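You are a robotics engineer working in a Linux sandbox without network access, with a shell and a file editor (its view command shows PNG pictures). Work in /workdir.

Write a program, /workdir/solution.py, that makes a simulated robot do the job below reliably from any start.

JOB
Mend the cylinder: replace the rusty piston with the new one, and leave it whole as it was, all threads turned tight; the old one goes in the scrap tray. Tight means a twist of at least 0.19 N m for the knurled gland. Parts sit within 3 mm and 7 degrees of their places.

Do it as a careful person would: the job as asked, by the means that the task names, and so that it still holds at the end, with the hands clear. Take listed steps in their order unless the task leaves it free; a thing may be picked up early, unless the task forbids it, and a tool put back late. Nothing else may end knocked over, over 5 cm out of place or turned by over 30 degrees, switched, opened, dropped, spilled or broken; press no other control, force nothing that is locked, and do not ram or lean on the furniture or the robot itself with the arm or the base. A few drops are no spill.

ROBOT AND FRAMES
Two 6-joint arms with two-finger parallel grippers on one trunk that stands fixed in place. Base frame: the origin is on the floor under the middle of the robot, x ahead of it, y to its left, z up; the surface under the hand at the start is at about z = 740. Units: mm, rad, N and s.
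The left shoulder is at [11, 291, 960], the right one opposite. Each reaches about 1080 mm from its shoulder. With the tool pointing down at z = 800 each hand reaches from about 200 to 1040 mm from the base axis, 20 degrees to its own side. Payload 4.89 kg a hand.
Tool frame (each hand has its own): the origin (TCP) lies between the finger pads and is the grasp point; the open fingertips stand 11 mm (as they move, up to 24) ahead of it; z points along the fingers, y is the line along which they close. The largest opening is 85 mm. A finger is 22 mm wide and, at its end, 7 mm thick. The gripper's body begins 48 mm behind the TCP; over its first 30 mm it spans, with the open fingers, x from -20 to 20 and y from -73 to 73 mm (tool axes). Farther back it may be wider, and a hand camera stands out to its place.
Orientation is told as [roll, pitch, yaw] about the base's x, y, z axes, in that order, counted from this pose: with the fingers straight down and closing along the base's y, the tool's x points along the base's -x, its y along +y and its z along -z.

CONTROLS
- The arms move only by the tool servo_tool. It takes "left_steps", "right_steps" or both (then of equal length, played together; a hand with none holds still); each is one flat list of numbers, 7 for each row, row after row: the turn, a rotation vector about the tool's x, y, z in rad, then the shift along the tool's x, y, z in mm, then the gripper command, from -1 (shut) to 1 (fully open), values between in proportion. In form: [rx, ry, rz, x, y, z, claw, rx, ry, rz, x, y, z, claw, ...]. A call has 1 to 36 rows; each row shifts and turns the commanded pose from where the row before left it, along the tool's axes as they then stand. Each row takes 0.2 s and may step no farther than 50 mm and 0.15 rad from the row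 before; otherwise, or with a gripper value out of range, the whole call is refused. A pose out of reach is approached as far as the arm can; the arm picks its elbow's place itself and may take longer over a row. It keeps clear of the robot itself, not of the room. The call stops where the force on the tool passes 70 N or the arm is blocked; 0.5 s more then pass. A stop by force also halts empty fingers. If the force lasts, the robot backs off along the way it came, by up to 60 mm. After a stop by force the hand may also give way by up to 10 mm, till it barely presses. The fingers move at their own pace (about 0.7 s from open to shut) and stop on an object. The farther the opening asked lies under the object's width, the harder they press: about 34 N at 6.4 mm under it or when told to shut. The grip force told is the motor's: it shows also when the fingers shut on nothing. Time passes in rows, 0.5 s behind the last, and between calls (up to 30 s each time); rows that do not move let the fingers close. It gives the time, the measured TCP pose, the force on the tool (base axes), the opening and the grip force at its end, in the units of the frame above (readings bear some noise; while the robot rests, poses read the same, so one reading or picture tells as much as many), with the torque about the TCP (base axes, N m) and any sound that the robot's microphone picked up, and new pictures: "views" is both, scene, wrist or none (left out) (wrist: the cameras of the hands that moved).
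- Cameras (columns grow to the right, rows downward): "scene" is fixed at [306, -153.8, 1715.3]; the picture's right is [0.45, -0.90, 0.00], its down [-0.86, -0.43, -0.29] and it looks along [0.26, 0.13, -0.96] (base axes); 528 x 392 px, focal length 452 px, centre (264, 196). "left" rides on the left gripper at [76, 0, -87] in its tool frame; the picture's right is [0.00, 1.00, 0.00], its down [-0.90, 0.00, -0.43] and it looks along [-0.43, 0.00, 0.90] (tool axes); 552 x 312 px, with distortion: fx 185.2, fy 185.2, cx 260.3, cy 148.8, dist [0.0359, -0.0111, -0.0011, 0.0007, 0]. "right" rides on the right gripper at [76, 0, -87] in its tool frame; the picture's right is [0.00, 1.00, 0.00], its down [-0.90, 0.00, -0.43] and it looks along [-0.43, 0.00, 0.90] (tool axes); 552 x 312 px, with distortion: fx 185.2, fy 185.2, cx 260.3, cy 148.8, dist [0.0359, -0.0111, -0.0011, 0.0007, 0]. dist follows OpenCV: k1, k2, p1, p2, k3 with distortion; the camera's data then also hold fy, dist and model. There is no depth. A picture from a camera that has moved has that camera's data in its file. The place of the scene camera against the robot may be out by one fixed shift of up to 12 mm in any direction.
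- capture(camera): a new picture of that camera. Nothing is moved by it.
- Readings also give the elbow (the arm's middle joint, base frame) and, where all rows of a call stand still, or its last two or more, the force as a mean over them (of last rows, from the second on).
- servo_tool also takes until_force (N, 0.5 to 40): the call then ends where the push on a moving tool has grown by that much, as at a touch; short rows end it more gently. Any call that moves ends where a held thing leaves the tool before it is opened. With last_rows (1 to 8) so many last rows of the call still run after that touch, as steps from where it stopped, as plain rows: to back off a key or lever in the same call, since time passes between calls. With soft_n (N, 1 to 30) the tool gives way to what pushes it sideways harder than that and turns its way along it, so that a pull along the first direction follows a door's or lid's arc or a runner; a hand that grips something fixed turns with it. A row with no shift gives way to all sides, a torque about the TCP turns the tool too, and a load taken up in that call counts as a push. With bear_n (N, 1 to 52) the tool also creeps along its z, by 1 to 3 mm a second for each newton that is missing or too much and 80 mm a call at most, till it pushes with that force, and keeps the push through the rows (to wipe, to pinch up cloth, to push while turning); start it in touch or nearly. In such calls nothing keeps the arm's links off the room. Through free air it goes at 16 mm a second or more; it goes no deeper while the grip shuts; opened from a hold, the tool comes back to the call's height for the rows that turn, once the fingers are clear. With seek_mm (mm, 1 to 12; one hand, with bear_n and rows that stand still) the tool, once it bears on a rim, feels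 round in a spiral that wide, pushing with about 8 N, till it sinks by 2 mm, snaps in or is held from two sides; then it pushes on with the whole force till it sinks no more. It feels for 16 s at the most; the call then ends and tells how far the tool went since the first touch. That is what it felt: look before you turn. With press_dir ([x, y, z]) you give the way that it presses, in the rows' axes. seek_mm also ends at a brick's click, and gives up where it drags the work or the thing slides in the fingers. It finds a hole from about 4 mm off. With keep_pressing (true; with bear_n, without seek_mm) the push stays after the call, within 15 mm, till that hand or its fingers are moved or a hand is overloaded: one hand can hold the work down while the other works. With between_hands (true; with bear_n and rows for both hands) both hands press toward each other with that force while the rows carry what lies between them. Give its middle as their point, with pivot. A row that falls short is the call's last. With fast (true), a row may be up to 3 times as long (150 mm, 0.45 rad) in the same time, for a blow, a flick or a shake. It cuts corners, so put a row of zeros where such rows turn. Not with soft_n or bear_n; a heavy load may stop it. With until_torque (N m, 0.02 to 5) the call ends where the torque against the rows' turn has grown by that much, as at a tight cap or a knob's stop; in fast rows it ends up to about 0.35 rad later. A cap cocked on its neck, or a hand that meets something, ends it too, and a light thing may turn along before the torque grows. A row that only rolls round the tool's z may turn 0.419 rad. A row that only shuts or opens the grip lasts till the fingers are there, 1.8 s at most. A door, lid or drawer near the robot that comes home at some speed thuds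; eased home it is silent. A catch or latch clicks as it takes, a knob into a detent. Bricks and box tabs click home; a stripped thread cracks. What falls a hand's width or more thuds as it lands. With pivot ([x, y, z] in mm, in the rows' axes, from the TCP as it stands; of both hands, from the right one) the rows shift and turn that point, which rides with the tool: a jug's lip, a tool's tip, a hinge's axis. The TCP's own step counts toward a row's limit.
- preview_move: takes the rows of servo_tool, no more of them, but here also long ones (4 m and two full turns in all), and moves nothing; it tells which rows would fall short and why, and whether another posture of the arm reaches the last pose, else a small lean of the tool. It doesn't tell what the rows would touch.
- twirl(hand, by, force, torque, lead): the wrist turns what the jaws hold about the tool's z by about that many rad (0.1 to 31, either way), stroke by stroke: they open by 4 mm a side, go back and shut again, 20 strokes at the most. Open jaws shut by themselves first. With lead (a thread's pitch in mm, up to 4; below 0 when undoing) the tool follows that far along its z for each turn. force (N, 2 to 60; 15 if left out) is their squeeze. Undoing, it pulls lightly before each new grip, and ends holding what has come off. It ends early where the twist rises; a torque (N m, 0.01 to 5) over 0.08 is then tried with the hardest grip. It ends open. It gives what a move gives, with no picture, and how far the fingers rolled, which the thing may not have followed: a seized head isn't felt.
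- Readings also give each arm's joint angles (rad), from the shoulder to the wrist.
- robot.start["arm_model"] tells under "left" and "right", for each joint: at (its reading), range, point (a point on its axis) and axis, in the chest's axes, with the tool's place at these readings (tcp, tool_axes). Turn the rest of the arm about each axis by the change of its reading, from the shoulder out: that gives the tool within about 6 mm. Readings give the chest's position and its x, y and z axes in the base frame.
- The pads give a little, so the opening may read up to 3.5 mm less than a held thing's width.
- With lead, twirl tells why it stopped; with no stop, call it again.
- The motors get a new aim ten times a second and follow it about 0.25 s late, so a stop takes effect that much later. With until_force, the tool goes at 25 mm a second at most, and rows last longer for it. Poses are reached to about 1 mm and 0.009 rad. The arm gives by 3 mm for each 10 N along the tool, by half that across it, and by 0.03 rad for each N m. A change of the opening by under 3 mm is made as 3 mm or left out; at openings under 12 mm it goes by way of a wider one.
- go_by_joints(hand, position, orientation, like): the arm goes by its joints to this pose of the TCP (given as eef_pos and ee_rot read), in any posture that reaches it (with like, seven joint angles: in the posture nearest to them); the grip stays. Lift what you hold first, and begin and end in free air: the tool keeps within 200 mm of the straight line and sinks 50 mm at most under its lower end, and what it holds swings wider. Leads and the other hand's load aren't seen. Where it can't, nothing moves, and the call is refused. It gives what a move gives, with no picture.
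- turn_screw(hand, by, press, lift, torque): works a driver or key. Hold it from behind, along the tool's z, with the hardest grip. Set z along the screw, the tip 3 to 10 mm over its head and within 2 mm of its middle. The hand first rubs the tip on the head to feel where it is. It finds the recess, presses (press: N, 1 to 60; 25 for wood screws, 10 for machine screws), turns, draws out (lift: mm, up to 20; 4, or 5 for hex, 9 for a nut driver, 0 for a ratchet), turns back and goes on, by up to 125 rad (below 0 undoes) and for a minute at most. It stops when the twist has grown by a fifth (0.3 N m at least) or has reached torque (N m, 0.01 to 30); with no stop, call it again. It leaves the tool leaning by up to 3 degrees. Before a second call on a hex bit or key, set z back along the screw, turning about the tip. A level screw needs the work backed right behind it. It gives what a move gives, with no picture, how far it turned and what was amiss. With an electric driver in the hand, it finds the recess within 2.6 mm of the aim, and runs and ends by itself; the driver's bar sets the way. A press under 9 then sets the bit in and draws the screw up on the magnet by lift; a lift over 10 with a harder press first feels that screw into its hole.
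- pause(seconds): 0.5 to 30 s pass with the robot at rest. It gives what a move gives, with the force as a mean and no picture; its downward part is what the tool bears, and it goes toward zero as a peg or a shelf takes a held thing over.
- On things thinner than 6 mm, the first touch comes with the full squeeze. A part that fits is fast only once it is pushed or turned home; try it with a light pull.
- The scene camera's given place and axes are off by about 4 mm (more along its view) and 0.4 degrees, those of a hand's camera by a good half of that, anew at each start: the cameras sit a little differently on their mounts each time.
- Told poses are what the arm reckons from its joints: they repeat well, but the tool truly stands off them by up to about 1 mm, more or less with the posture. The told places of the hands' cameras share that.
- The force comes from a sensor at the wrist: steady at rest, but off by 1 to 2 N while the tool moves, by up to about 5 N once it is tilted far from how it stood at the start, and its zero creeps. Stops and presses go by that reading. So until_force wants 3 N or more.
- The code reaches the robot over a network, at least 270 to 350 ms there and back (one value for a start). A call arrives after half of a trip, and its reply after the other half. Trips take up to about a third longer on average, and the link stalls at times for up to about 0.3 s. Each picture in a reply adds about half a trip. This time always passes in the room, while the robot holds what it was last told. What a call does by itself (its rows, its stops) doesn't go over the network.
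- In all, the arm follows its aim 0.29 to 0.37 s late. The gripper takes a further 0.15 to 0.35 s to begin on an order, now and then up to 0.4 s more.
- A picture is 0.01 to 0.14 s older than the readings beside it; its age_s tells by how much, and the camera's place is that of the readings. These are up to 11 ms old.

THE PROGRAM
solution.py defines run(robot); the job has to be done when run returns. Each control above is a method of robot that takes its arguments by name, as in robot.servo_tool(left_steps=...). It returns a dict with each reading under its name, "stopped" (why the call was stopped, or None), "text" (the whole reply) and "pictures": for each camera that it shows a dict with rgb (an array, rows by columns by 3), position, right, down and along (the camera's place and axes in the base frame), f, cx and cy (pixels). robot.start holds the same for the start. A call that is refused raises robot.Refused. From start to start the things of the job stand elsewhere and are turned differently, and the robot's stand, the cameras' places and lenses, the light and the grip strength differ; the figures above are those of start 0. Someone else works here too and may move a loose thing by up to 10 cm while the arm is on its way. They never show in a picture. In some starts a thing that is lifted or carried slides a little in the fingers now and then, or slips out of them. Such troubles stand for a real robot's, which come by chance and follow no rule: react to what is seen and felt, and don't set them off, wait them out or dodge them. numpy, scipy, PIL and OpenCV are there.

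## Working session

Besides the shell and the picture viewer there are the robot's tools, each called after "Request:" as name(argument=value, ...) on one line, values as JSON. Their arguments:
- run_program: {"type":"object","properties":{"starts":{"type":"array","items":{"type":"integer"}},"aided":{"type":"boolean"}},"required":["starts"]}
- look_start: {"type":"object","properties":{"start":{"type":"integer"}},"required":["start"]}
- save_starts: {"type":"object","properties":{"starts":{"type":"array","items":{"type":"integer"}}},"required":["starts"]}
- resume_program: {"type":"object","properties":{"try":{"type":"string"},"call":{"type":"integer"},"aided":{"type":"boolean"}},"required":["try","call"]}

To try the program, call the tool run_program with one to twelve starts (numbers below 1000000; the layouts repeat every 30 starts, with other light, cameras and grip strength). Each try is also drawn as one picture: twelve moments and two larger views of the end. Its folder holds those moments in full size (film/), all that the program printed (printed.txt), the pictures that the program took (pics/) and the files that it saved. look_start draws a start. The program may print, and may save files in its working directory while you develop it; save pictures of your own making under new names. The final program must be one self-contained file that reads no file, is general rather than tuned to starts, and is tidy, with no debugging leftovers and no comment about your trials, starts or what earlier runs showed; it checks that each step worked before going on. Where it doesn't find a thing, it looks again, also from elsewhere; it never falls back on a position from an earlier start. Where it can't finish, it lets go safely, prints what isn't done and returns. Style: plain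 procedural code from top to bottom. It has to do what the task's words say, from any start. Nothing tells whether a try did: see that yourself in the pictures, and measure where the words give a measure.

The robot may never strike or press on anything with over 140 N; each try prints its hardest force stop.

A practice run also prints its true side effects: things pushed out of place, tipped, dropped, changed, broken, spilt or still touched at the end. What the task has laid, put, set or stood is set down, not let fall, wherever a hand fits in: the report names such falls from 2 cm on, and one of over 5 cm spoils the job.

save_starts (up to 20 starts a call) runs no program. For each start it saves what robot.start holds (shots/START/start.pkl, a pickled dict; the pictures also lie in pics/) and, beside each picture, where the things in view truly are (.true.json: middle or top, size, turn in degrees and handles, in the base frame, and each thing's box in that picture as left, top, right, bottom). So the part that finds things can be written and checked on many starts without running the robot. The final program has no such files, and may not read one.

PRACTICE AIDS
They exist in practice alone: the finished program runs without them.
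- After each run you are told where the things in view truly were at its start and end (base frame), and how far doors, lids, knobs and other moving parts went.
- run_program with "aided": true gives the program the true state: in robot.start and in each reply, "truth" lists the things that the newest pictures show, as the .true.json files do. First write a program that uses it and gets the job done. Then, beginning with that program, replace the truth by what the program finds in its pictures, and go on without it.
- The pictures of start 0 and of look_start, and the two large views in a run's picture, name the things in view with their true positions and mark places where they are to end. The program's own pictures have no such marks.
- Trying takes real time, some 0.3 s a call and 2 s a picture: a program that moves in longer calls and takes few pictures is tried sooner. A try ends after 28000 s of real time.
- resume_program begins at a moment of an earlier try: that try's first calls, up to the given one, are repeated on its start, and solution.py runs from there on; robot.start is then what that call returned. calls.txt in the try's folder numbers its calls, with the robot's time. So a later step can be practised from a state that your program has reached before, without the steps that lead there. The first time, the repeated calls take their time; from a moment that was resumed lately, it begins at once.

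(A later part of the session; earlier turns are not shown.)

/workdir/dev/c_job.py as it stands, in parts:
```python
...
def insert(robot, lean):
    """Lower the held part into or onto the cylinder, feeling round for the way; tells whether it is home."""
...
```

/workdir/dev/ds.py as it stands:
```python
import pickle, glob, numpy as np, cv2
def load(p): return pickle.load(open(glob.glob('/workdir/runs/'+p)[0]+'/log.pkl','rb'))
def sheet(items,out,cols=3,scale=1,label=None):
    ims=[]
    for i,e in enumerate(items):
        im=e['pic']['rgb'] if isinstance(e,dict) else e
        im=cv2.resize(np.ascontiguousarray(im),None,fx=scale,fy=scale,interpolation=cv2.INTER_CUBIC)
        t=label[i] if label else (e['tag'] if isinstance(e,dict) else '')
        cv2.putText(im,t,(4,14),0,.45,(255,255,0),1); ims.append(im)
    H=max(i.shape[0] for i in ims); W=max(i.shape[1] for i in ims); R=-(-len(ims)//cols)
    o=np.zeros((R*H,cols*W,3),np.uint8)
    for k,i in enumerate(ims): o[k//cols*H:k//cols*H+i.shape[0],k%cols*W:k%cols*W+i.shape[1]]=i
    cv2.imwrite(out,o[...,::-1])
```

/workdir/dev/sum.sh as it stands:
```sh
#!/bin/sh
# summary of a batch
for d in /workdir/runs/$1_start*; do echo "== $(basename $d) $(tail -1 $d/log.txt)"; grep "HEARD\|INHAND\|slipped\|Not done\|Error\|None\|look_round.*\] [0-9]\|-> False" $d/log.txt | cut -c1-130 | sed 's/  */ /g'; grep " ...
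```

Request:
run_program(starts=[11,12,13,14,15,16,17,18,20,21,22,23], aided=true)

```text
start 11: the program ran to its end; ended at 820 s after 335 calls; force stops 0; side effects: none; picture: runs/017_start11/film.png
truly, at the start (base frame, mm): cylinder barrel middle [463.0, -80.0, 784.0], turned -58.0 degrees; new piston middle [558.0, 28.0, 803.0], turned -104.0 degrees; thread guard middle [463.0, -80.0, 881.0], turned -58.0 degrees; knurled gland middle [463.0, -80.0, 832.0], turned -58.0 degrees; rusty piston middle [463.0, -80.0, 825.0], turned -58.0 degrees; scrap tray top [562.0, 238.0, 744.0], turned 89.0 degrees; scrap tray middle [562.0, 238.0, 755.0], turned -91.0 degrees; thick lobed hub middle [531.0, -395.0, 756.0], turned -90.0 degrees; thin lobed hub middle [660.0, -395.0, 756.0], turned -55.0 degrees
truly, at the end (base frame, mm): cylinder barrel middle [462.0, -79.0, 784.0], turned -58.0 degrees; new piston middle [461.0, -80.0, 825.0], turned -101.0 degrees; thread guard middle [462.0, -79.0, 881.0], turned -56.0 degrees; knurled gland middle [462.0, -79.0, 832.0], turned 104.0 degrees; rusty piston middle [619.0, -181.0, 754.0], turned -93.0 degrees; scrap tray top [562.0, 238.0, 744.0], turned 89.0 degrees; leaflet middle [824.0, 26.0, 873.0], turned -98.0 degrees; brown box inner wall middle [375.0, 698.0, 741.0], turned to 0.0 degrees (shut 90.0, open 0.0); brown box wall top middle [375.0, 725.0, 741.0], turned to -0.0 degrees (shut 90.0, open 0.0); scrap tray middle [562.0, 238.0, 755.0], turned -91.0 degrees; brown box right front ear middle [481.0, 751.0, 741.0], turned to -0.0 degrees (shut 90.0, open 0.0)
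truly, parts that move: brown box inner wall turns from 90 (shut) to 0 (open) degrees: 0 at the start, 0 to 0 on the way, 0 at the end; brown box wall top turns from 90 (shut) to 0 (open) degrees: -0 at the start, -0 to -0 on the way, -0 at the end; brown box right front ear turns from 90 (shut) to 0 (open) degrees: -0 at the start, -0 to -0 on the way, -0 at the end

start 12: the program ran to its end; ended at 573 s after 225 calls; force stops 0; side effects: none; picture: runs/017_start12/film.png
truly, at the start (base frame, mm): cylinder barrel middle [630.0, -9.0, 784.0], turned -123.0 degrees; new piston middle [485.0, -163.0, 803.0], turned -156.0 degrees; thread guard middle [630.0, -9.0, 881.0], turned -123.0 degrees; knurled gland middle [630.0, -9.0, 832.0], turned -123.0 degrees; rusty piston middle [630.0, -9.0, 825.0], turned -123.0 degrees; scrap tray top [539.0, 143.0, 744.0], turned 96.0 degrees; scrap tray middle [539.0, 143.0, 755.0], turned -84.0 degrees; thin lobed hub middle [661.0, -444.0, 756.0], turned -55.0 degrees; thick lobed hub middle [531.0, -445.0, 756.0], turned -90.0 degrees; leaflet middle [844.0, 63.0, 873.0], turned -91.0 degrees
truly, at the end (base frame, mm): cylinder barrel middle [630.0, -11.0, 784.0], turned -123.0 degrees; new piston middle [630.0, -11.0, 825.0], turned -156.0 degrees; thread guard middle [630.0, -11.0, 881.0], turned -123.0 degrees; knurled gland middle [630.0, -11.0, 832.0], turned 5.0 degrees; rusty piston middle [539.0, 144.0, 807.0], turned -58.0 degrees; scrap tray top [539.0, 143.0, 744.0], turned 96.0 degrees; brown box inner wall middle [375.0, 648.0, 741.0], turned to 0.0 degrees (shut 90.0, open 0.0); brown box wall top middle [375.0, 675.0, 741.0], turned to -0.0 degrees (shut 90.0, open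 0.0); brown box right front ear middle [480.0, 701.0, 741.0], turned to -0.0 degrees (shut 90.0, open 0.0); brown box front wall middle [375.0, 703.0, 741.0], turned to -0.0 degrees (shut 90.0, open 0.0); scrap tray middle [539.0, 143.0, 755.0], turned -84.0 degrees; collar middle [564.0, 715.0, 748.0], turned -90.0 degrees
truly, parts that move: brown box inner wall turns from 90 (shut) to 0 (open) degrees: 0 at the start, 0 to 0 on the way, 0 at the end; brown box wall top turns from 90 (shut) to 0 (open) degrees: -0 at the start, -0 to -0 on the way, -0 at the end; brown box right front ear turns from 90 (shut) to 0 (open) degrees: -0 at the start, -0 to -0 on the way, -0 at the end; brown box front wall turns from 90 (shut) to 0 (open) degrees: -0 at the start, -0 to -0 on the way, -0 at the end

start 13: the program ran to its end; ended at 907 s after 366 calls; force stops 0; side effects: cyl guard on the floor; picture: runs/017_start13/film.png
truly, at the start (base frame, mm): cylinder barrel middle [553.0, 57.0, 784.0], turned -120.0 degrees; new piston middle [636.0, -166.0, 803.0], turned -62.0 degrees; thread guard middle [553.0, 57.0, 881.0], turned -120.0 degrees; knurled gland middle [553.0, 57.0, 832.0], turned -120.0 degrees; rusty piston middle [553.0, 57.0, 825.0], turned -120.0 degrees; scrap tray top [701.0, 143.0, 744.0], turned 175.0 degrees; thick lobed hub middle [631.0, -395.0, 756.0], turned -90.0 degrees; scrap tray middle [701.0, 143.0, 755.0], turned -5.0 degrees; thin lobed hub middle [760.0, -395.0, 756.0], turned -55.0 degrees
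truly, at the end (base frame, mm): cylinder barrel middle [553.0, 58.0, 784.0], turned -118.0 degrees; new piston middle [554.0, 57.0, 825.0], turned -81.0 degrees; thread guard middle [323.0, -82.0, 11.0], turned -24.0 degrees; knurled gland middle [553.0, 58.0, 832.0], turned 41.0 degrees; rusty piston middle [509.0, -61.0, 803.0], turned -75.0 degrees; scrap tray top [701.0, 143.0, 744.0], turned 175.0 degrees; scrap tray middle [701.0, 143.0, 755.0], turned -5.0 degrees; brown box inner wall middle [475.0, 698.0, 741.0], turned to 0.0 degrees (shut 90.0, open 0.0); brown box wall top middle [475.0, 725.0, 741.0], turned to -0.0 degrees (shut 90.0, open 0.0); brown box front wall middle [475.0, 753.0, 741.0], turned to -0.0 degrees (shut 90.0, open 0.0)
truly, parts that move: brown box inner wall turns from 90 (shut) to 0 (open) degrees: 0 at the start, 0 to 0 on the way, 0 at the end; brown box wall top turns from 90 (shut) to 0 (open) degrees: -0 at the start, -0 to -0 on the way, -0 at the end; brown box front wall turns from 90 (shut) to 0 (open) degrees: -0 at the start, -0 to -0 on the way, -0 at the end

start 14: the program ran to its end; ended at 581 s after 224 calls; force stops 0; side effects: none; picture: runs/017_start14/film.png
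truly, at the start (base frame, mm): cylinder barrel middle [695.0, -225.0, 784.0], turned -112.0 degrees; new piston middle [540.0, -213.0, 803.0], turned 2.0 degrees; thread guard middle [695.0, -225.0, 881.0], turned -112.0 degrees; knurled gland middle [695.0, -225.0, 832.0], turned -112.0 degrees; rusty piston middle [695.0, -225.0, 825.0], turned -112.0 degrees; scrap tray top [595.0, -58.0, 744.0], turned 84.0 degrees; thick lobed hub middle [631.0, -545.0, 756.0], turned -90.0 degrees; thin lobed hub middle [761.0, -544.0, 756.0], turned -55.0 degrees; scrap tray middle [595.0, -58.0, 755.0], turned -96.0 degrees
truly, at the end (base frame, mm): cylinder barrel middle [693.0, -223.0, 784.0], turned -112.0 degrees; new piston middle [694.0, -223.0, 825.0], turned 1.0 degrees; thread guard middle [694.0, -223.0, 881.0], turned -105.0 degrees; knurled gland middle [693.0, -223.0, 832.0], turned 2.0 degrees; rusty piston middle [593.0, -58.0, 807.0], turned -77.0 degrees; scrap tray top [595.0, -58.0, 744.0], turned 84.0 degrees; brown box inner wall middle [475.0, 548.0, 741.0], turned to 0.0 degrees (shut 90.0, open 0.0); brown box wall top middle [475.0, 575.0, 741.0], turned to -0.0 degrees (shut 90.0, open 0.0); brown box front wall middle [475.0, 603.0, 741.0], turned to -0.0 degrees (shut 90.0, open 0.0); brown box left front ear middle [369.0, 601.0, 741.0], turned to -0.0 degrees (shut 90.0, open 0.0); scrap tray middle [595.0, -58.0, 755.0], turned -96.0 degrees; brown box right front ear middle [580.0, 601.0, 741.0], turned to -0.0 degrees (shut 90.0, open 0.0); brown box middle [475.0, 713.0, 741.0], turned 0.0 degrees; brown box left side middle [369.0, 713.0, 741.0], turned to 0.0 degrees (shut 90.0, open 0.0); collar middle [664.0, 615.0, 748.0], turned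 -90.0 degrees; brown box right side middle [580.0, 714.0, 741.0], turned to 0.0 degrees (shut 90.0, open 0.0)
truly, parts that move: brown box inner wall turns from 90 (shut) to 0 (open) degrees: 0 at the start, 0 to 0 on the way, 0 at the end; brown box wall top turns from 90 (shut) to 0 (open) degrees: -0 at the start, -0 to -0 on the way, -0 at the end; brown box front wall turns from 90 (shut) to 0 (open) degrees: -0 at the start, -0 to -0 on the way, -0 at the end; brown box left front ear turns from 90 (shut) to 0 (open) degrees: -0 at the start, -0 to -0 on the way, -0 at the end; brown box right front ear turns from 90 (shut) to 0 (open) degrees: -0 at the start, -0 to -0 on the way, -0 at the end; brown box left side turns from 90 (shut) to 0 (open) degrees: 0 at the start, 0 to 0 on the way, 0 at the end; brown box right side turns from 90 (shut) to 0 (open) degrees: 0 at the start, 0 to 0 on the way, 0 at the end

start 15: the program ran to its end; ended at 471 s after 191 calls; force stops 1, the hardest at 70 N; side effects: cyl gland is still touched; picture: runs/017_start15/film.png
truly, at the start (base frame, mm): cylinder barrel middle [658.0, -19.0, 784.0], turned -71.0 degrees; new piston middle [672.0, 90.0, 803.0], turned -154.0 degrees; thread guard middle [658.0, -19.0, 881.0], turned -71.0 degrees; knurled gland middle [658.0, -19.0, 832.0], turned -71.0 degrees; rusty piston middle [658.0, -19.0, 825.0], turned -71.0 degrees; scrap tray top [658.0, 235.0, 744.0], turned 117.0 degrees; scrap tray middle [658.0, 235.0, 755.0], turned -63.0 degrees; thin lobed hub middle [710.0, -395.0, 756.0], turned -55.0 degrees; thick lobed hub middle [581.0, -395.0, 756.0], turned -90.0 degrees; flex disc middle [745.0, -525.0, 746.0], turned -90.0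 degrees; leaflet middle [910.0, -53.0, 873.0], turned -94.0 degrees
truly, at the end (base frame, mm): cylinder barrel middle [657.0, -19.0, 784.0], turned -70.0 degrees; new piston middle [657.0, -19.0, 825.0], turned -152.0 degrees; thread guard middle [550.0, -55.0, 751.0], turned -71.0 degrees; knurled gland middle [657.0, -19.0, 832.0], turned 85.0 degrees; rusty piston middle [570.0, 79.0, 803.0], turned -28.0 degrees; scrap tray top [658.0, 235.0, 744.0], turned 117.0 degrees; leaflet middle [910.0, -53.0, 873.0], turned -94.0 degrees; scrap tray middle [658.0, 235.0, 755.0], turned -63.0 degrees; thin lobed hub middle [710.0, -395.0, 756.0], turned -55.0 degrees; thick lobed hub middle [581.0, -395.0, 756.0], turned -90.0 degrees; brown box inner wall middle [425.0, 698.0, 741.0], turned to 0.0 degrees (shut 90.0, open 0.0); brown box wall top middle [425.0, 725.0, 741.0], turned to -0.0 degrees (shut 90.0, open 0.0); brown box front wall middle [425.0, 753.0, 741.0], turned to -0.0 degrees (shut 90.0, open 0.0)
truly, parts that move: brown box inner wall turns from 90 (shut) to 0 (open) degrees: 0 at the start, 0 to 0 on the way, 0 at the end; brown box wall top turns from 90 (shut) to 0 (open) degrees: -0 at the start, -0 to -0 on the way, -0 at the end; brown box front wall turns from 90 (shut) to 0 (open) degrees: -0 at the start, -0 to -0 on the way, -0 at the end

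start 16: the program ran to its end; ended at 569 s after 222 calls; force stops 0; side effects: none; picture: runs/017_start16/film.png
truly, at the start (base frame, mm): cylinder barrel middle [603.0, -113.0, 784.0], turned -100.0 degrees; new piston middle [477.0, -13.0, 803.0], turned 156.0 degrees; thread guard middle [603.0, -113.0, 881.0], turned -100.0 degrees; knurled gland middle [603.0, -113.0, 832.0], turned -100.0 degrees; rusty piston middle [603.0, -113.0, 825.0], turned -100.0 degrees; scrap tray top [490.0, 130.0, 744.0], turned 67.0 degrees; leaflet middle [834.0, 75.0, 873.0], turned -83.0 degrees; scrap tray middle [490.0, 130.0, 755.0], turned -113.0 degrees; thick lobed hub middle [531.0, -445.0, 756.0], turned -90.0 degrees; thin lobed hub middle [661.0, -444.0, 756.0], turned -55.0 degrees
truly, at the end (base frame, mm): cylinder barrel middle [603.0, -113.0, 784.0], turned -100.0 degrees; new piston middle [604.0, -113.0, 825.0], turned 155.0 degrees; thread guard middle [604.0, -112.0, 881.0], turned -100.0 degrees; knurled gland middle [603.0, -113.0, 832.0], turned 36.0 degrees; rusty piston middle [491.0, 137.0, 807.0], turned -46.0 degrees; scrap tray top [490.0, 130.0, 744.0], turned 67.0 degrees; brown box inner wall middle [375.0, 648.0, 741.0], turned to 0.0 degrees (shut 90.0, open 0.0); brown box wall top middle [375.0, 675.0, 741.0], turned to -0.0 degrees (shut 90.0, open 0.0); scrap tray middle [490.0, 130.0, 755.0], turned -113.0 degrees; brown box right front ear middle [480.0, 701.0, 741.0], turned to -0.0 degrees (shut 90.0, open 0.0); brown box front wall middle [375.0, 703.0, 741.0], turned to -0.0 degrees (shut 90.0, open 0.0); collar middle [564.0, 715.0, 748.0], turned -90.0 degrees
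truly, parts that move: brown box inner wall turns from 90 (shut) to 0 (open) degrees: 0 at the start, 0 to 0 on the way, 0 at the end; brown box wall top turns from 90 (shut) to 0 (open) degrees: -0 at the start, -0 to -0 on the way, -0 at the end; brown box right front ear turns from 90 (shut) to 0 (open) degrees: -0 at the start, -0 to -0 on the way, -0 at the end; brown box front wall turns from 90 (shut) to 0 (open) degrees: -0 at the start, -0 to -0 on the way, -0 at the end

start 17: the program ran to its end; ended at 567 s after 223 calls; force stops 0; side effects: none; picture: runs/017_start17/film.png
truly, at the start (base frame, mm): cylinder barrel middle [451.0, 17.0, 784.0], turned -72.0 degrees; new piston middle [570.0, -48.0, 803.0], turned -115.0 degrees; thread guard middle [451.0, 17.0, 881.0], turned -72.0 degrees; knurled gland middle [451.0, 17.0, 832.0], turned -72.0 degrees; rusty piston middle [451.0, 17.0, 825.0], turned -72.0 degrees; scrap tray top [590.0, 168.0, 744.0], turned 79.0 degrees; scrap tray middle [590.0, 168.0, 755.0], turned -101.0 degrees; thick lobed hub middle [531.0, -395.0, 756.0], turned -90.0 degrees; thin lobed hub middle [660.0, -395.0, 756.0], turned -55.0 degrees
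truly, at the end (base frame, mm): cylinder barrel middle [450.0, 16.0, 784.0], turned -72.0 degrees; new piston middle [451.0, 16.0, 825.0], turned -116.0 degrees; thread guard middle [451.0, 16.0, 881.0], turned -72.0 degrees; knurled gland middle [450.0, 16.0, 832.0], turned 55.0 degrees; rusty piston middle [593.0, 170.0, 807.0], turned 18.0 degrees; scrap tray top [590.0, 168.0, 744.0], turned 79.0 degrees; brown box inner wall middle [375.0, 698.0, 741.0], turned to 0.0 degrees (shut 90.0, open 0.0); brown box wall top middle [375.0, 725.0, 741.0], turned to -0.0 degrees (shut 90.0, open 0.0); brown box right front ear middle [481.0, 751.0, 741.0], turned to -0.0 degrees (shut 90.0, open 0.0)
truly, parts that move: brown box inner wall turns from 90 (shut) to 0 (open) degrees: 0 at the start, 0 to 0 on the way, 0 at the end; brown box wall top turns from 90 (shut) to 0 (open) degrees: -0 at the start, -0 to -0 on the way, -0 at the end; brown box right front ear turns from 90 (shut) to 0 (open) degrees: -0 at the start, -0 to -0 on the way, -0 at the end

start 18: the program ran to its end; ended at 558 s after 225 calls; force stops 0; side effects: none; picture: runs/017_start18/film.png
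truly, at the start (base frame, mm): cylinder barrel middle [588.0, -116.0, 784.0], turned -94.0 degrees; new piston middle [567.0, -325.0, 803.0], turned -172.0 degrees; thread guard middle [588.0, -116.0, 881.0], turned -94.0 degrees; knurled gland middle [588.0, -116.0, 832.0], turned -94.0 degrees; rusty piston middle [588.0, -116.0, 825.0], turned -94.0 degrees; scrap tray top [635.0, 55.0, 744.0], turned 65.0 degrees; scrap tray middle [635.0, 55.0, 755.0], turned -115.0 degrees; thick lobed hub middle [581.0, -545.0, 756.0], turned -90.0 degrees; thin lobed hub middle [710.0, -545.0, 756.0], turned -55.0 degrees
truly, at the end (base frame, mm): cylinder barrel middle [587.0, -116.0, 784.0], turned -94.0 degrees; new piston middle [586.0, -117.0, 825.0], turned -172.0 degrees; thread guard middle [587.0, -116.0, 881.0], turned -94.0 degrees; knurled gland middle [587.0, -116.0, 832.0], turned 58.0 degrees; rusty piston middle [635.0, 54.0, 807.0], turned -35.0 degrees; scrap tray top [635.0, 55.0, 744.0], turned 65.0 degrees; brown box inner wall middle [425.0, 548.0, 741.0], turned to 0.0 degrees (shut 90.0, open 0.0); brown box wall top middle [425.0, 575.0, 741.0], turned to -0.0 degrees (shut 90.0, open 0.0); brown box front wall middle [425.0, 603.0, 741.0], turned to -0.0 degrees (shut 90.0, open 0.0); brown box right front ear middle [531.0, 601.0, 741.0], turned to -0.0 degrees (shut 90.0, open 0.0); brown box left front ear middle [319.0, 601.0, 741.0], turned to -0.0 degrees (shut 90.0, open 0.0); collar middle [614.0, 615.0, 748.0], turned -90.0 degrees; brown box middle [425.0, 713.0, 741.0], turned 0.0 degrees; scrap tray middle [635.0, 55.0, 755.0], turned -115.0 degrees; brown box right side middle [531.0, 713.0, 741.0], turned to 0.0 degrees (shut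 90.0, open 0.0); coupling spider middle [614.0, 695.0, 748.0], turned -90.0 degrees
truly, parts that move: brown box inner wall turns from 90 (shut) to 0 (open) degrees: 0 at the start, 0 to 0 on the way, 0 at the end; brown box wall top turns from 90 (shut) to 0 (open) degrees: -0 at the start, -0 to -0 on the way, -0 at the end; brown box front wall turns from 90 (shut) to 0 (open) degrees: -0 at the start, -0 to -0 on the way, -0 at the end; brown box right front ear turns from 90 (shut) to 0 (open) degrees: -0 at the start, -0 to -0 on the way, -0 at the end; brown box left front ear turns from 90 (shut) to 0 (open) degrees: -0 at the start, -0 to -0 on the way, -0 at the end; brown box right side turns from 90 (shut) to 0 (open) degrees: 0 at the start, 0 to 0 on the way, 0 at the end

start 20: the program ran to its end; ended at 554 s after 221 calls; force stops 0; side effects: none; picture: runs/017_start20/film.png
truly, at the start (base frame, mm): cylinder barrel middle [574.0, 104.0, 784.0], turned -90.0 degrees; new piston middle [535.0, -20.0, 803.0], turned -90.0 degrees; thread guard middle [574.0, 104.0, 881.0], turned -90.0 degrees; knurled gland middle [574.0, 104.0, 832.0], turned -90.0 degrees; rusty piston middle [574.0, 104.0, 825.0], turned -90.0 degrees; scrap tray top [680.0, -58.0, 744.0], turned -86.0 degrees; scrap tray middle [680.0, -58.0, 755.0], turned 94.0 degrees; thick lobed hub middle [581.0, -395.0, 756.0], turned -90.0 degrees; thin lobed hub middle [710.0, -395.0, 756.0], turned -55.0 degrees
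truly, at the end (base frame, mm): cylinder barrel middle [574.0, 105.0, 784.0], turned -88.0 degrees; new piston middle [573.0, 105.0, 825.0], turned -91.0 degrees; thread guard middle [573.0, 105.0, 881.0], turned -90.0 degrees; knurled gland middle [574.0, 105.0, 832.0], turned 61.0 degrees; rusty piston middle [680.0, -61.0, 807.0], turned -26.0 degrees; scrap tray top [680.0, -58.0, 744.0], turned -86.0 degrees; brown box inner wall middle [425.0, 698.0, 741.0], turned to 0.0 degrees (shut 90.0, open 0.0); brown box wall top middle [425.0, 725.0, 741.0], turned to -0.0 degrees (shut 90.0, open 0.0); scrap tray middle [680.0, -58.0, 755.0], turned 94.0 degrees; brown box front wall middle [425.0, 753.0, 741.0], turned to -0.0 degrees (shut 90.0, open 0.0)
truly, parts that move: brown box inner wall turns from 90 (shut) to 0 (open) degrees: 0 at the start, 0 to 0 on the way, 0 at the end; brown box wall top turns from 90 (shut) to 0 (open) degrees: -0 at the start, -0 to -0 on the way, -0 at the end; brown box front wall turns from 90 (shut) to 0 (open) degrees: -0 at the start, -0 to -0 on the way, -0 at the end

start 21: the program ran to its end; ended at 565 s after 222 calls; force stops 0; side effects: none; picture: runs/017_start21/film.png
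truly, at the start (base frame, mm): cylinder barrel middle [569.0, 53.0, 784.0], turned -103.0 degrees; new piston middle [523.0, -67.0, 803.0], turned -125.0 degrees; thread guard middle [569.0, 53.0, 881.0], turned -103.0 degrees; knurled gland middle [569.0, 53.0, 832.0], turned -103.0 degrees; rusty piston middle [569.0, 53.0, 825.0], turned -103.0 degrees; scrap tray top [539.0, 191.0, 744.0], turned 99.0 degrees; scrap tray middle [539.0, 191.0, 755.0], turned -81.0 degrees; leaflet middle [886.0, 135.0, 873.0], turned -80.0 degrees
truly, at the end (base frame, mm): cylinder barrel middle [569.0, 54.0, 784.0], turned -103.0 degrees; new piston middle [569.0, 53.0, 825.0], turned -125.0 degrees; thread guard middle [569.0, 53.0, 881.0], turned -103.0 degrees; knurled gland middle [569.0, 54.0, 832.0], turned 37.0 degrees; rusty piston middle [542.0, 190.0, 807.0], turned -51.0 degrees; scrap tray top [539.0, 191.0, 744.0], turned 99.0 degrees; brown box inner wall middle [425.0, 698.0, 741.0], turned to 0.0 degrees (shut 90.0, open 0.0); brown box wall top middle [425.0, 725.0, 741.0], turned to -0.0 degrees (shut 90.0, open 0.0); brown box front wall middle [425.0, 753.0, 741.0], turned to -0.0 degrees (shut 90.0, open 0.0)
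truly, parts that move: brown box inner wall turns from 90 (shut) to 0 (open) degrees: 0 at the start, 0 to 0 on the way, 0 at the end; brown box wall top turns from 90 (shut) to 0 (open) degrees: -0 at the start, -0 to -0 on the way, -0 at the end; brown box front wall turns from 90 (shut) to 0 (open) degrees: -0 at the start, -0 to -0 on the way, -0 at the end

start 22: the program ran to its end; ended at 527 s after 206 calls; force stops 0; side effects: none; picture: runs/017_start22/film.png
truly, at the start (base frame, mm): cylinder barrel middle [542.0, -91.0, 784.0], turned -87.0 degrees; new piston middle [514.0, 13.0, 803.0], turned 81.0 degrees; thread guard middle [542.0, -91.0, 881.0], turned -87.0 degrees; knurled gland middle [542.0, -91.0, 832.0], turned -87.0 degrees; rusty piston middle [542.0, -91.0, 825.0], turned -87.0 degrees; scrap tray top [507.0, 198.0, 744.0], turned 95.0 degrees; scrap tray middle [507.0, 198.0, 755.0], turned -85.0 degrees; thin lobed hub middle [660.0, -445.0, 756.0], turned -55.0 degrees; thick lobed hub middle [531.0, -445.0, 756.0], turned -90.0 degrees; leaflet middle [872.0, 49.0, 873.0], turned -91.0 degrees
truly, at the end (base frame, mm): cylinder barrel middle [451.0, -62.0, 795.0], turned -103.0 degrees; new piston middle [454.0, -48.0, 834.0], turned 50.0 degrees; thread guard middle [424.0, -107.0, 751.0], turned -63.0 degrees; knurled gland middle [454.0, -47.0, 840.0], turned 63.0 degrees; rusty piston middle [649.0, -29.0, 803.0], turned -24.0 degrees; scrap tray top [507.0, 198.0, 744.0], turned 95.0 degrees; leaflet middle [893.0, 45.0, 873.0], turned -87.0 degrees; scrap tray middle [507.0, 198.0, 755.0], turned -85.0 degrees; brown box inner wall middle [375.0, 648.0, 741.0], turned to 0.0 degrees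 (shut 90.0, open 0.0); brown box wall top middle [375.0, 675.0, 741.0], turned to -0.0 degrees (shut 90.0, open 0.0); brown box right front ear middle [481.0, 701.0, 741.0], turned to -0.0 degrees (shut 90.0, open 0.0); brown box front wall middle [375.0, 703.0, 741.0], turned to -0.0 degrees (shut 90.0, open 0.0); collar middle [564.0, 715.0, 748.0], turned -90.0 degrees
truly, parts that move: brown box inner wall turns from 90 (shut) to 0 (open) degrees: 0 at the start, 0 to 0 on the way, 0 at the end; brown box wall top turns from 90 (shut) to 0 (open) degrees: -0 at the start, -0 to -0 on the way, -0 at the end; brown box right front ear turns from 90 (shut) to 0 (open) degrees: -0 at the start, -0 to -0 on the way, -0 at the end; brown box front wall turns from 90 (shut) to 0 (open) degrees: -0 at the start, -0 to -0 on the way, -0 at the end

start 23: the program ran to its end; ended at 953 s after 432 calls; force stops 0; side effects: cyl rod is still touched; cyl gland is still touched; picture: runs/017_start23/film.png
truly, at the start (base frame, mm): cylinder barrel middle [616.0, -138.0, 784.0], turned -81.0 degrees; new piston middle [361.0, -178.0, 803.0], turned 135.0 degrees; thread guard middle [616.0, -138.0, 881.0], turned -81.0 degrees; knurled gland middle [616.0, -138.0, 832.0], turned -81.0 degrees; rusty piston middle [616.0, -138.0, 825.0], turned -81.0 degrees; scrap tray top [494.0, 63.0, 744.0], turned 87.0 degrees; thin lobed hub middle [660.0, -545.0, 756.0], turned -55.0 degrees; leaflet middle [819.0, -240.0, 873.0], turned -78.0 degrees; thick lobed hub middle [531.0, -545.0, 756.0], turned -90.0 degrees; scrap tray middle [494.0, 63.0, 755.0], turned -93.0 degrees; flex disc middle [695.0, -675.0, 746.0], turned -90.0 degrees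; leaflet middle [879.0, -730.0, 873.0], turned -90.0 degrees
truly, at the end (base frame, mm): cylinder barrel middle [614.0, -136.0, 784.0], turned -85.0 degrees; new piston middle [614.0, -137.0, 825.0], turned -166.0 degrees; thread guard middle [501.0, -170.0, 751.0], turned -81.0 degrees; knurled gland middle [615.0, -137.0, 833.0], turned 91.0 degrees; rusty piston middle [616.0, -265.0, 803.0], turned -81.0 degrees; scrap tray top [494.0, 63.0, 744.0], turned 87.0 degrees; leaflet middle [819.0, -240.0, 873.0], turned -78.0 degrees; scrap tray middle [494.0, 63.0, 755.0], turned -93.0 degrees; brown box inner wall middle [375.0, 548.0, 741.0], turned to 0.0 degrees (shut 90.0, open 0.0); brown box right front ear middle [481.0, 601.0, 741.0], turned to -0.0 degrees (shut 90.0, open 0.0); brown box wall top middle [375.0, 575.0, 741.0], turned to -0.0 degrees (shut 90.0, open 0.0); brown box front wall middle [375.0, 603.0, 741.0], turned to -0.0 degrees (shut 90.0, open 0.0); collar middle [564.0, 615.0, 748.0], turned -90.0 degrees; thin lobed hub middle [660.0, -545.0, 756.0], turned -55.0 degrees; brown box right side middle [481.0, 713.0, 741.0], turned to 0.0 degrees (shut 90.0, open 0.0); thick lobed hub middle [531.0, -545.0, 756.0], turned -90.0 degrees
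truly, parts that move: brown box inner wall turns from 90 (shut) to 0 (open) degrees: 0 at the start, 0 to 0 on the way, 0 at the end; brown box right front ear turns from 90 (shut) to 0 (open) degrees: -0 at the start, -0 to -0 on the way, -0 at the end; brown box wall top turns from 90 (shut) to 0 (open) degrees: -0 at the start, -0 to -0 on the way, -0 at the end; brown box front wall turns from 90 (shut) to 0 (open) degrees: -0 at the start, -0 to -0 on the way, -0 at the end; brown box right side turns from 90 (shut) to 0 (open) degrees: 0 at the start, 0 to 0 on the way, 0 at the end; brown box left front ear turns from 90 (shut) to 0 (open) degrees: -0 at the start, -0 to -0 on the way, -0 at the end
```

```bash
cd /workdir; dev/sum.sh 017
```

```text
== 017_start11 END 818.8
The new piston slipped out of the fingers.
 HEARD ['heard: thud']
The rusty piston slipped out of the fingers.
 HEARD ['heard: thud']
The rusty piston slipped out of the fingers.
 sight rusty piston pic 37 None -0.00
 sight rusty piston pic 38 None -0.00
 651.4 #246 look_round ['rusty piston'] 0
 sight rusty piston pic 44 None 0.10
 sight rusty piston pic 45 None 0.09
 681.9 #262 look_round ['rusty piston'] 1
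 sight rusty piston pic 51 None 0.10
 sight rusty piston pic 52 None 0.06
 711.9 #277 look_round ['rusty piston'] 2
 sight rusty piston pic 58 None 0.10
 sight rusty piston pic 59 None 0.08
 738.5 #292 look_round ['rusty piston'] 3
 sight rusty piston pic 65 None 0.11
 sight rusty piston pic 66 None 0.07
 768.8 #307 look_round ['rusty piston'] 4
 sight rusty piston pic 72 None 0.10
 sight rusty piston pic 73 None 0.08
 799.4 #323 look_round ['rusty piston'] 5
Not done: the rusty piston can't be made out
 . {'bear_n': 13} p [461.7 -79.3 847.6] foot 107.6 yaw 2.08 push 12.1 twist 0.33 op 53.9
== 017_start12 END 572.1
 . {'bear_n': 13} p [629.5 -10.6 847.4] foot 107.4 yaw 1.92 push 11.7 twist 0.35 op 54.1
== 017_start13 END 907.2
The guard slipped out of the fingers.
 INHAND guard [ 0.4 -7.6 -1.2] tilt 92
 INHAND guard [-0.3 7.7 -1.6] tilt 92
 -> False
 INHAND guard [-0.2 1.8 -2.5] tilt 90
 -> False
 INHAND guard [-0.1 -1.2 -2.8] tilt 90
 INHAND guard [ 0.4 1.3 -2.4] tilt 90
 -> False
 HEARD ['heard: thud, thud']
The guard slipped out of the fingers.
 HEARD ['heard: thud']
Not done: the guard won't go in
 . {'bear_n': 13} p [554. 56.7 839.8] foot 99.8 yaw 2.21 push 11.4 twist 0.31 op 55.5
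== 017_start14 END 580.0
 sight barrel pic 2 None 0.12
 sight barrel pic 7 None 0.16
 . {'bear_n': 13} p [ 692.9 -222.4 846.6] foot 106.6 yaw 1.59 push 12.3 twist 0.40 op 55.9
== 017_start15 END 470.7
Not done: the arm was stopped (stopped in row 4 (right hand): the force on the tool passed its limit at 70 N (the readings are fro
 . {'bear_n': 13} p [658.2 -19.2 840.1] foot 100.1 yaw 1.97 push 12.1 twist 0.35 op 55.5
== 017_start16 END 568.0
 . {'bear_n': 13} p [ 603.4 -112.9 847.6] foot 107.6 yaw 1.93 push 11.8 twist 0.35 op 53.9
== 017_start17 END 566.2
 . {'bear_n': 13} p [450.2 16.3 847.6] foot 107.6 yaw 2.24 push 14.3 twist 0.31 op 54.3
== 017_start18 END 557.9
 . {'bear_n': 13} p [ 586.5 -117. 844.9] foot 104.9 yaw 1.93 push 13.7 twist 0.35 op 55.6
== 017_start20 END 553.7
 . {'bear_n': 13} p [574. 104.4 846.6] foot 106.6 yaw 2.25 push 12.0 twist 0.32 op 55.6
== 017_start21 END 564.0
 . {'bear_n': 13} p [569.4 53.2 846.1] foot 106.1 yaw 2.19 push 12.1 twist 0.34 op 56.0
== 017_start22 END 526.4
 sight guard pic 25 None 0.00
 sight guard pic 26 None 0.00
 500.7 #193 look_round ['guard'] 0
 HEARD ['heard: thud']
 514.7 #200 look_round ['guard'] 1
Not done: a place is out of the arm's reach
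 . {'bear_n': 13} p [542.5 -92.7 839.7] foot 99.7 yaw 1.93 push 13.8 twist 0.36 op 55.9
== 017_start23 END 952.8
 HEARD ['heard: thud']
The gland slipped out of the fingers.
The gland slipped out of the fingers.
Not done: the gland doesn't get tight
 . {'bear_n': 13} p [ 614.4 -137.5 839.6] foot 99.6 yaw -2.24 push 14.3 twist 0.08 op 55.2
```

```bash
cd /workdir; tail -12 runs/017_start15/log.txt | cut -c1-400; echo; sed -n '/screw_tight/,$p' runs/017_start22/log.txt | cut -c1-170 | tail -22; echo; cat runs/017_start23/log.txt | cut -c1-150 | sed 's/  */ /g' | grep -v "sight\|locate" | head -90
```

```text
              .  {'bear_n': 13} p [657.9 -19.6 843.5] foot 103.5 yaw 2.38 push 13.1 twist 0.07 op 56.0
              .  {'bear_n': 13} p [658.  -19.7 843.1] foot 103.1 yaw 2.24 push 11.9 twist 0.17 op 56.0
              .  {'bear_n': 13} p [658.1 -19.6 842.3] foot 102.3 yaw 2.17 push 11.9 twist 0.14 op 56.0
              .  {'bear_n': 13} p [657.9 -19.5 841.2] foot 101.2 yaw 2.10 push 11.7 twist 0.18 op 56.0
              .  {'bear_n': 13} p [657.9 -19.5 840.2] foot 100.2 yaw 2.04 push 13.4 twist 0.29 op 55.5
              .  {'bear_n': 13} p [658.2 -19.2 840.1] foot 100.1 yaw 1.97 push 12.1 twist 0.35 op 55.5
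 469.2 #189 install guard
 469.2 #189   take guard 0.00
 469.2 #189     locate guard
                  . stopped in row {} p [657.4 -18.8 858.6] foot 118.6 yaw 1.97 push -0.3 twist 0.00 op 45.5
Not done: the arm was stopped (stopped in row 4 (right hand): the force on the tool passed its limit at 70 N (the readings are from after the stop); the commanded pose is now the measured one)
END 470.7

              .  {'bear_n': 13} p [542.1 -92.7 843.9] foot 103.9 yaw 2.63 push 9.6 twist 0.04 op 55.9
              .  {'bear_n': 13} p [542.  -92.7 843.2] foot 103.2 yaw 2.49 push 11.6 twist 0.04 op 55.9
              .  {'bear_n': 13} p [542.  -92.8 843.1] foot 103.1 yaw 2.35 push 12.4 twist 0.04 op 55.9
              .  {'bear_n': 13} p [541.9 -93.  841.8] foot 101.8 yaw 2.21 push 9.8 twist 0.15 op 55.9
              .  {'bear_n': 13} p [542.1 -93.  841.2] foot 101.2 yaw 2.14 push 11.0 twist 0.15 op 55.6
              .  {'bear_n': 13} p [542.2 -93.1 840.1] foot 100.1 yaw 2.07 push 11.0 twist 0.16 op 55.9
              .  {'bear_n': 13} p [542.2 -93.  839.8] foot 99.8 yaw 2.00 push 12.0 twist 0.28 op 55.9
              .  {'bear_n': 13} p [542.5 -92.7 839.7] foot 99.7 yaw 1.93 push 13.8 twist 0.36 op 55.9
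 488.0 #188 install guard
 488.0 #188   take guard 0.00
 488.0 #188     locate guard
                  sight guard pic 25 None 0.00
                  sight guard pic 26 None 0.00
 500.7 #193       look_round ['guard'] 0
           HEARD ['heard: thud']
                  -> ['[854.7 -80.3 740. ] yaw 0 err [430.7  26.7] tyaw -63.0 tilt 0']
                  sight guard pic 28 [ 829.7 -104.9  740.     0.     0. ] 0.38
                  sight guard pic 29 [831.7 -72.6 740.    0.    0. ] 0.45
 514.7 #200       look_round ['guard'] 1
                  -> ['[882.  261.3 740. ] yaw 0 err [458.  368.3] tyaw -63.0 tilt 0']
Not done: a place is out of the arm's reach
END 526.4

 4.1 #0 look_round ['barrel', 'new piston', 'tray']
 -> ['[ 613.2 -141. 740. ] yaw 101 err [-2.8 -3. ] tyaw -81.0 tilt 0', '[ 358.6 -179. 740. ] yaw 0 err [-2.4 -1. ] tyaw 135.0 tilt 0', 
 20.4 #6 set_aside guard
 20.4 #6 free_spot
 -> [ 500. -170.]
 26.3 #8 take guard
 -> [ 615.2 -137.7 740. ] yaw 99 err [-0.8 0.3] tyaw -81.0 tilt 0
 -> hold [ 0.4 0. 27.7] yaw 0.00 op 18.9
 43.6 #15 set_down [500.0, -170.0]
 . stopped in row {'until_force': 5.0} p [ 501. -170.5 767.7] foot -0.0 yaw 0.00 push 1.1 twist 0.02 op 18.9
 59.1 #20 unscrew
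 -> [ 615.1 -137.7 740. ] yaw 99 err [-0.9 0.3] tyaw -81.0 tilt 0
 . {'bear_n': 20} p [ 616.4 -137.4 840.4] foot 100.4 yaw 0.40 push 14.5 twist -0.12 op 55.2
 . {'bear_n': 5} p [ 615.7 -137.7 844.8] foot 104.8 yaw 2.85 push 6.2 twist -0.05 op 55.2
 . {'bear_n': 5} p [ 615.1 -137.3 846. ] foot 106.0 yaw 2.85 push 6.7 twist -0.06 op 55.5
 . {'bear_n': 5} p [ 615.5 -137.5 847.6] foot 107.6 yaw 2.85 push 6.6 twist -0.06 op 56.1
 . {'bear_n': 5} p [ 615.3 -137.4 848.5] foot 108.5 yaw 2.85 push 4.3 twist -0.04 op 56.1
 . stopped in row {'until_force': 5} p [ 614.9 -137.4 848.2] foot 108.2 yaw 0.00 push -2.2 twist -0.01 op 55.5
 163.3 #61 set_aside gland
 163.3 #61 free_spot
 -> [ 615. -265.]
 167.5 #64 take gland
 -> [ 614.3 -137.1 740. ] yaw 99 err [-0.7 -0.1] tyaw -81.0 tilt 0
 -> hold [-0.4 0. 28.3] yaw 0.00 op 55.5
 187.4 #71 set_down [615.0, -265.0]
 HEARD ['heard: thud']
 196.4 #74 find_dropped
The gland slipped out of the fingers.
 198.5 #75 free_spot
 -> [495. -75.]
 203.2 #78 take gland
 -> [ 604.8 -332.9 740. ] yaw 0 err [-0.2 1.1] tyaw -63.0 tilt 180
 -> hold [ 0. 0. 28.5] yaw -0.00 op 56.1
 225.8 #85 set_down [495.0, -75.0]
 227.8 #86 find_dropped
The gland slipped out of the fingers.
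 230.1 #87 free_spot
 -> [495. -75.]
 236.1 #91 take gland
 -> [ 602.3 -335.9 740. ] yaw 0 err [-0.7 -0.9] tyaw -55.0 tilt 180
 -> hold [ 0.2 0. 28.3] yaw 0.00 op 55.5
 258.6 #98 set_down [495.0, -75.0]
 . stopped in row {'until_force': 5.0} p [495.4 -75.4 768.3] foot 0.0 yaw 0.00 push -1.6 twist -0.01 op 55.5
 276.8 #103 set_aside rusty piston
 276.8 #103 free_spot
 -> [ 615. -265.]
 281.3 #106 take rusty piston
 -> [ 614.4 -137. 740. ] yaw 99 err [-0.6 -0. ] tyaw -81.0 tilt 0
 -> hold [ 0. -0. 95.5] yaw 0.00 op 12.1
 300.6 #113 set_down [615.0, -265.0]
 . stopped in row {'until_force': 5.0} p [ 615.4 -265.1 835.5] foot 0.0 yaw 0.00 push 1.3 twist 0.02 op 12.1
 316.7 #118 install new piston
 316.7 #118 take new piston 0.00
 -> [ 360.1 -177.4 740. ] yaw 0 err [-0.9 0.6] tyaw 135.0 tilt 0
 -> hold [ 0.1 0. 95.3] yaw 0.00 op 12.1
 338.1 #126 insert 0.00
 -> [ 614.2 -136.9 740. ] yaw 99 err [-0.8 0.1] tyaw -81.0 tilt 0
 . stopped in row {'until_force': 5.0} p [ 614.5 -136.8 859. ] foot 23.7 yaw 0.00 push 1.5 twist -0.01 op 12.1
 -> True
 368.4 #138 install sleeve 0.52
 368.4 #138 take sleeve 0.52
 -> [ 615.6 -264.7 740. ] yaw 0 err [-0.4 0.3] tyaw -81.0 tilt 0
 -> hold [10.9 0. 28.8] yaw 0.00 op 27.6
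 392.3 #146 insert 0.52
 -> [ 614.3 -136.9 740. ] yaw 99 err [-0.7 0.1] tyaw -81.0 tilt 0
 -> True
 423.2 #158 install gland
 423.2 #158 take gland 0.00
 -> [495. -74.6 740. ] yaw 0 err [-0. 0.4] tyaw -55.0 tilt 180
 -> hold [-0.4 0. 29.3] yaw 0.00 op 55.5
 448.4 #166 insert 0.00
 -> [ 614.3 -137.4 740. ] yaw 98 err [-0.7 -0.4] tyaw -81.0 tilt 0
 . stopped in row {'until_force': 5.0} p [ 613.3 -137.5 846.7] foot 77.4 yaw 0.00 push -1.4 twist 0.02 op 55.5
 -> True
 478.3 #178 screw_tight
 . {'bear_n': 6, 'until_torque': 0.13} p [ 613.7 -137.8 847.2] foot 107.2 yaw -1.84 push 5.4 twist 0.05 op 55.5
 . {'bear_n': 6, 'until_torque': 0.13} p [ 614. -138.2 844.4] foot 104.4 yaw -1.85 push 4.5 twist 0.05 op 54.9
 . {'bear_n': 6, 'until_torque': 0.13} p [ 613.8 -137.4 840.4] foot 100.4 yaw -1.85 push 5.4 twist 0.05 op 54.9
 . {'bear_n': 6, 'until_torque': 0.13} p [ 614.1 -137.2 842.6] foot 102.6 yaw -1.85 push 10.4 twist 0.13 op 55.5
 . {'bear_n': 13} p [ 614.7 -137.2 845.8] foot 105.8 yaw 2.51 push 11.3 twist 0.13 op 55.2
 . {'bear_n': 13} p [ 614.6 -137.3 845.6] foot 105.6 yaw 2.45 push 14.0 twist 0.15 op 55.5
 . {'bear_n': 13} p [ 614.4 -137. 845.4] foot 105.4 yaw 2.38 push 12.2 twist 0.07 op 55.5
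 . {'bear_n': 13} p [ 614.4 -137.2 845.2] foot 105.2 yaw 2.24 push 12.5 twist 0.15 op 55.5
 . {'bear_n': 13} p [ 614. -137.3 845.1] foot 105.1 yaw 2.17 push 13.6 twist 0.15 op 55.5
 . {'bear_n': 13} p [ 614.3 -137.4 844.9] foot 104.9 yaw 2.10 push 11.7 twist 0.10 op 55.5
 . {'bear_n': 13} p [ 614.3 -137.6 844.8] foot 104.8 yaw 1.96 push 11.5 twist 0.11 op 55.5
 . {'bear_n': 13} p [ 614.3 -137.7 844.4] foot 104.4 yaw 1.82 push 11.8 twist 0.14 op 55.5
 . {'bear_n': 13} p [ 614.3 -137.7 844.3] foot 104.3 yaw 1.75 push 12.7 twist 0.14 op 55.5
 . {'bear_n': 13} p [ 614. -137.9 844.2] foot 104.2 yaw 1.68 push 12.2 twist 0.01 op 55.5
 . {'bear_n': 13} p [ 614.1 -137.9 843.9] foot 103.9 yaw 1.54 push 11.3 twist 0.14 op 55.5
```

```bash
cd /workdir && for s in 11 13; do echo == $s; cat runs/017_start$s/log.txt | cut -c1-150 | sed 's/  */ /g' | grep -B5 -A6 "slipped" | grep -v "sight\|locate" | head -60; done; python3 - <<'E'
import sys; sys.path.insert(0,'dev')
from ds import *
it=[];lab=[]
for r,n in (('017_start11','rusty piston'),('017_start13','thread guard'),('017_start23','knurled gland')):
    L=load(r); k=0
    for i,e in enumerate(L):
        t=[t for t in e['truth'] if t['name']==n]
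        if t and t[0]['tilt']>20 and k<3: it.append(e); lab.append('%s %d %s'%(r,i,e['tag'])); k+=1; print(r,i,t[0])
sheet(it,'m0.png',3,1,lab)
E
```

```text
== 11
 -> hold [-0.8 -0. 95.2] yaw 0.00 op 11.6
 264.7 #98 insert 0.00
 -> [461.3 -79.7 740. ] yaw 122 err [-0.7 -0.7] tyaw -58.0 tilt 0
 287.4 #107 find_dropped
The new piston slipped out of the fingers.
 289.7 #108 take new piston 0.00
 -> [461.3 -79.7 740. ] yaw 122 err [-0.7 -0.7] tyaw -58.0 tilt 0
 -> hold [-0.5 -0. 94.5] yaw 0.00 op 11.6
 310.4 #116 insert 0.00
--
 -> [ 524.6 -190.5 740. ] yaw 0 err [-0.4 -0.5] tyaw -37.0 tilt 0
 -> hold [43.2 -0. 85.2] yaw -0.00 op 11.9
 HEARD ['heard: thud']
 614.6 #232 find_dropped
The rusty piston slipped out of the fingers.
 616.8 #233 take rusty piston 0.52
 -> [ 526.6 -190.4 740. ] yaw 0 err [-0.4 -0.4] tyaw -34.0 tilt 0
 -> hold [42.4 -0. 84.2] yaw 0.00 op 11.6
 HEARD ['heard: thud']
 640.8 #241 find_dropped
The rusty piston slipped out of the fingers.
 643.0 #242 take rusty piston 0.52
 651.4 #246 look_round ['rusty piston'] 0
 -> ['[ 574.4 -192.3 740. ] yaw 0 err [-44.6 -11.3] tyaw -93.0 tilt 97']
== 13
 -> [372.1 60. 740. ] yaw 0 err [0.1 0. ] tyaw -120.0 tilt 0
 -> hold [-0.3 -0. 26.3] yaw 0.00 op 18.9
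 541.3 #208 insert 0.00
 543.2 #209 find_dropped
The guard slipped out of the fingers.
 545.2 #210 take guard 0.00
 -> [349.9 49.9 740. ] yaw 0 err [-0.1 -0.1] tyaw -65.0 tilt 90
 -> hold [ 0.1 -0. 27.3] yaw 0.00 op 18.3
--
 -> hold [ 0.1 -0. 27.6] yaw 0.00 op 18.9
 902.2 #363 insert 0.00
 HEARD ['heard: thud, thud']
 905.0 #364 find_dropped
The guard slipped out of the fingers.
 HEARD ['heard: thud']
Not done: the guard won't go in
END 907.2
017_start11 37 {'name': 'rusty piston', 'centre': [619.0, -181.0, 754.0], 'size': [39.0, 39.0, 126.0], 'yaw': -93.0, 'tilt': 97, 'foot_top_z': [719.0, 789.0]}
017_start11 38 {'name': 'rusty piston', 'centre': [619.0, -181.0, 754.0], 'size': [39.0, 39.0, 126.0], 'yaw': -93.0, 'tilt': 97, 'foot_top_z': [719.0, 789.0]}
017_start11 39 {'name': 'rusty piston', 'centre': [619.0, -181.0, 754.0], 'size': [39.0, 39.0, 126.0], 'yaw': -93.0, 'tilt': 97, 'foot_top_z': [719.0, 789.0]}
017_start13 31 {'name': 'thread guard', 'centre': [350.0, 50.0, 750.0], 'size': [19.0, 19.0, 23.0], 'yaw': -65.0, 'tilt': 90, 'foot_top_z': [738.0, 762.0]}
017_start13 32 {'name': 'thread guard', 'centre': [350.0, 50.0, 750.0], 'size': [19.0, 19.0, 23.0], 'yaw': -65.0, 'tilt': 90, 'foot_top_z': [738.0, 762.0]}
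017_start13 33 {'name': 'thread guard', 'centre': [350.0, 50.0, 750.0], 'size': [19.0, 19.0, 23.0], 'yaw': -65.0, 'tilt': 90, 'foot_top_z': [738.0, 762.0]}
017_start23 11 {'name': 'knurled gland', 'centre': [605.0, -334.0, 755.0], 'size': [56.0, 56.0, 31.0], 'yaw': -63.0, 'tilt': 180, 'foot_top_z': [740.0, 771.0]}
017_start23 12 {'name': 'knurled gland', 'centre': [605.0, -334.0, 755.0], 'size': [56.0, 56.0, 31.0], 'yaw': -63.0, 'tilt': 180, 'foot_top_z': [740.0, 771.0]}
017_start23 13 {'name': 'knurled gland', 'centre': [605.0, -334.0, 755.0], 'size': [56.0, 56.0, 31.0], 'yaw': -63.0, 'tilt': 180, 'foot_top_z': [740.0, 771.0]}
```

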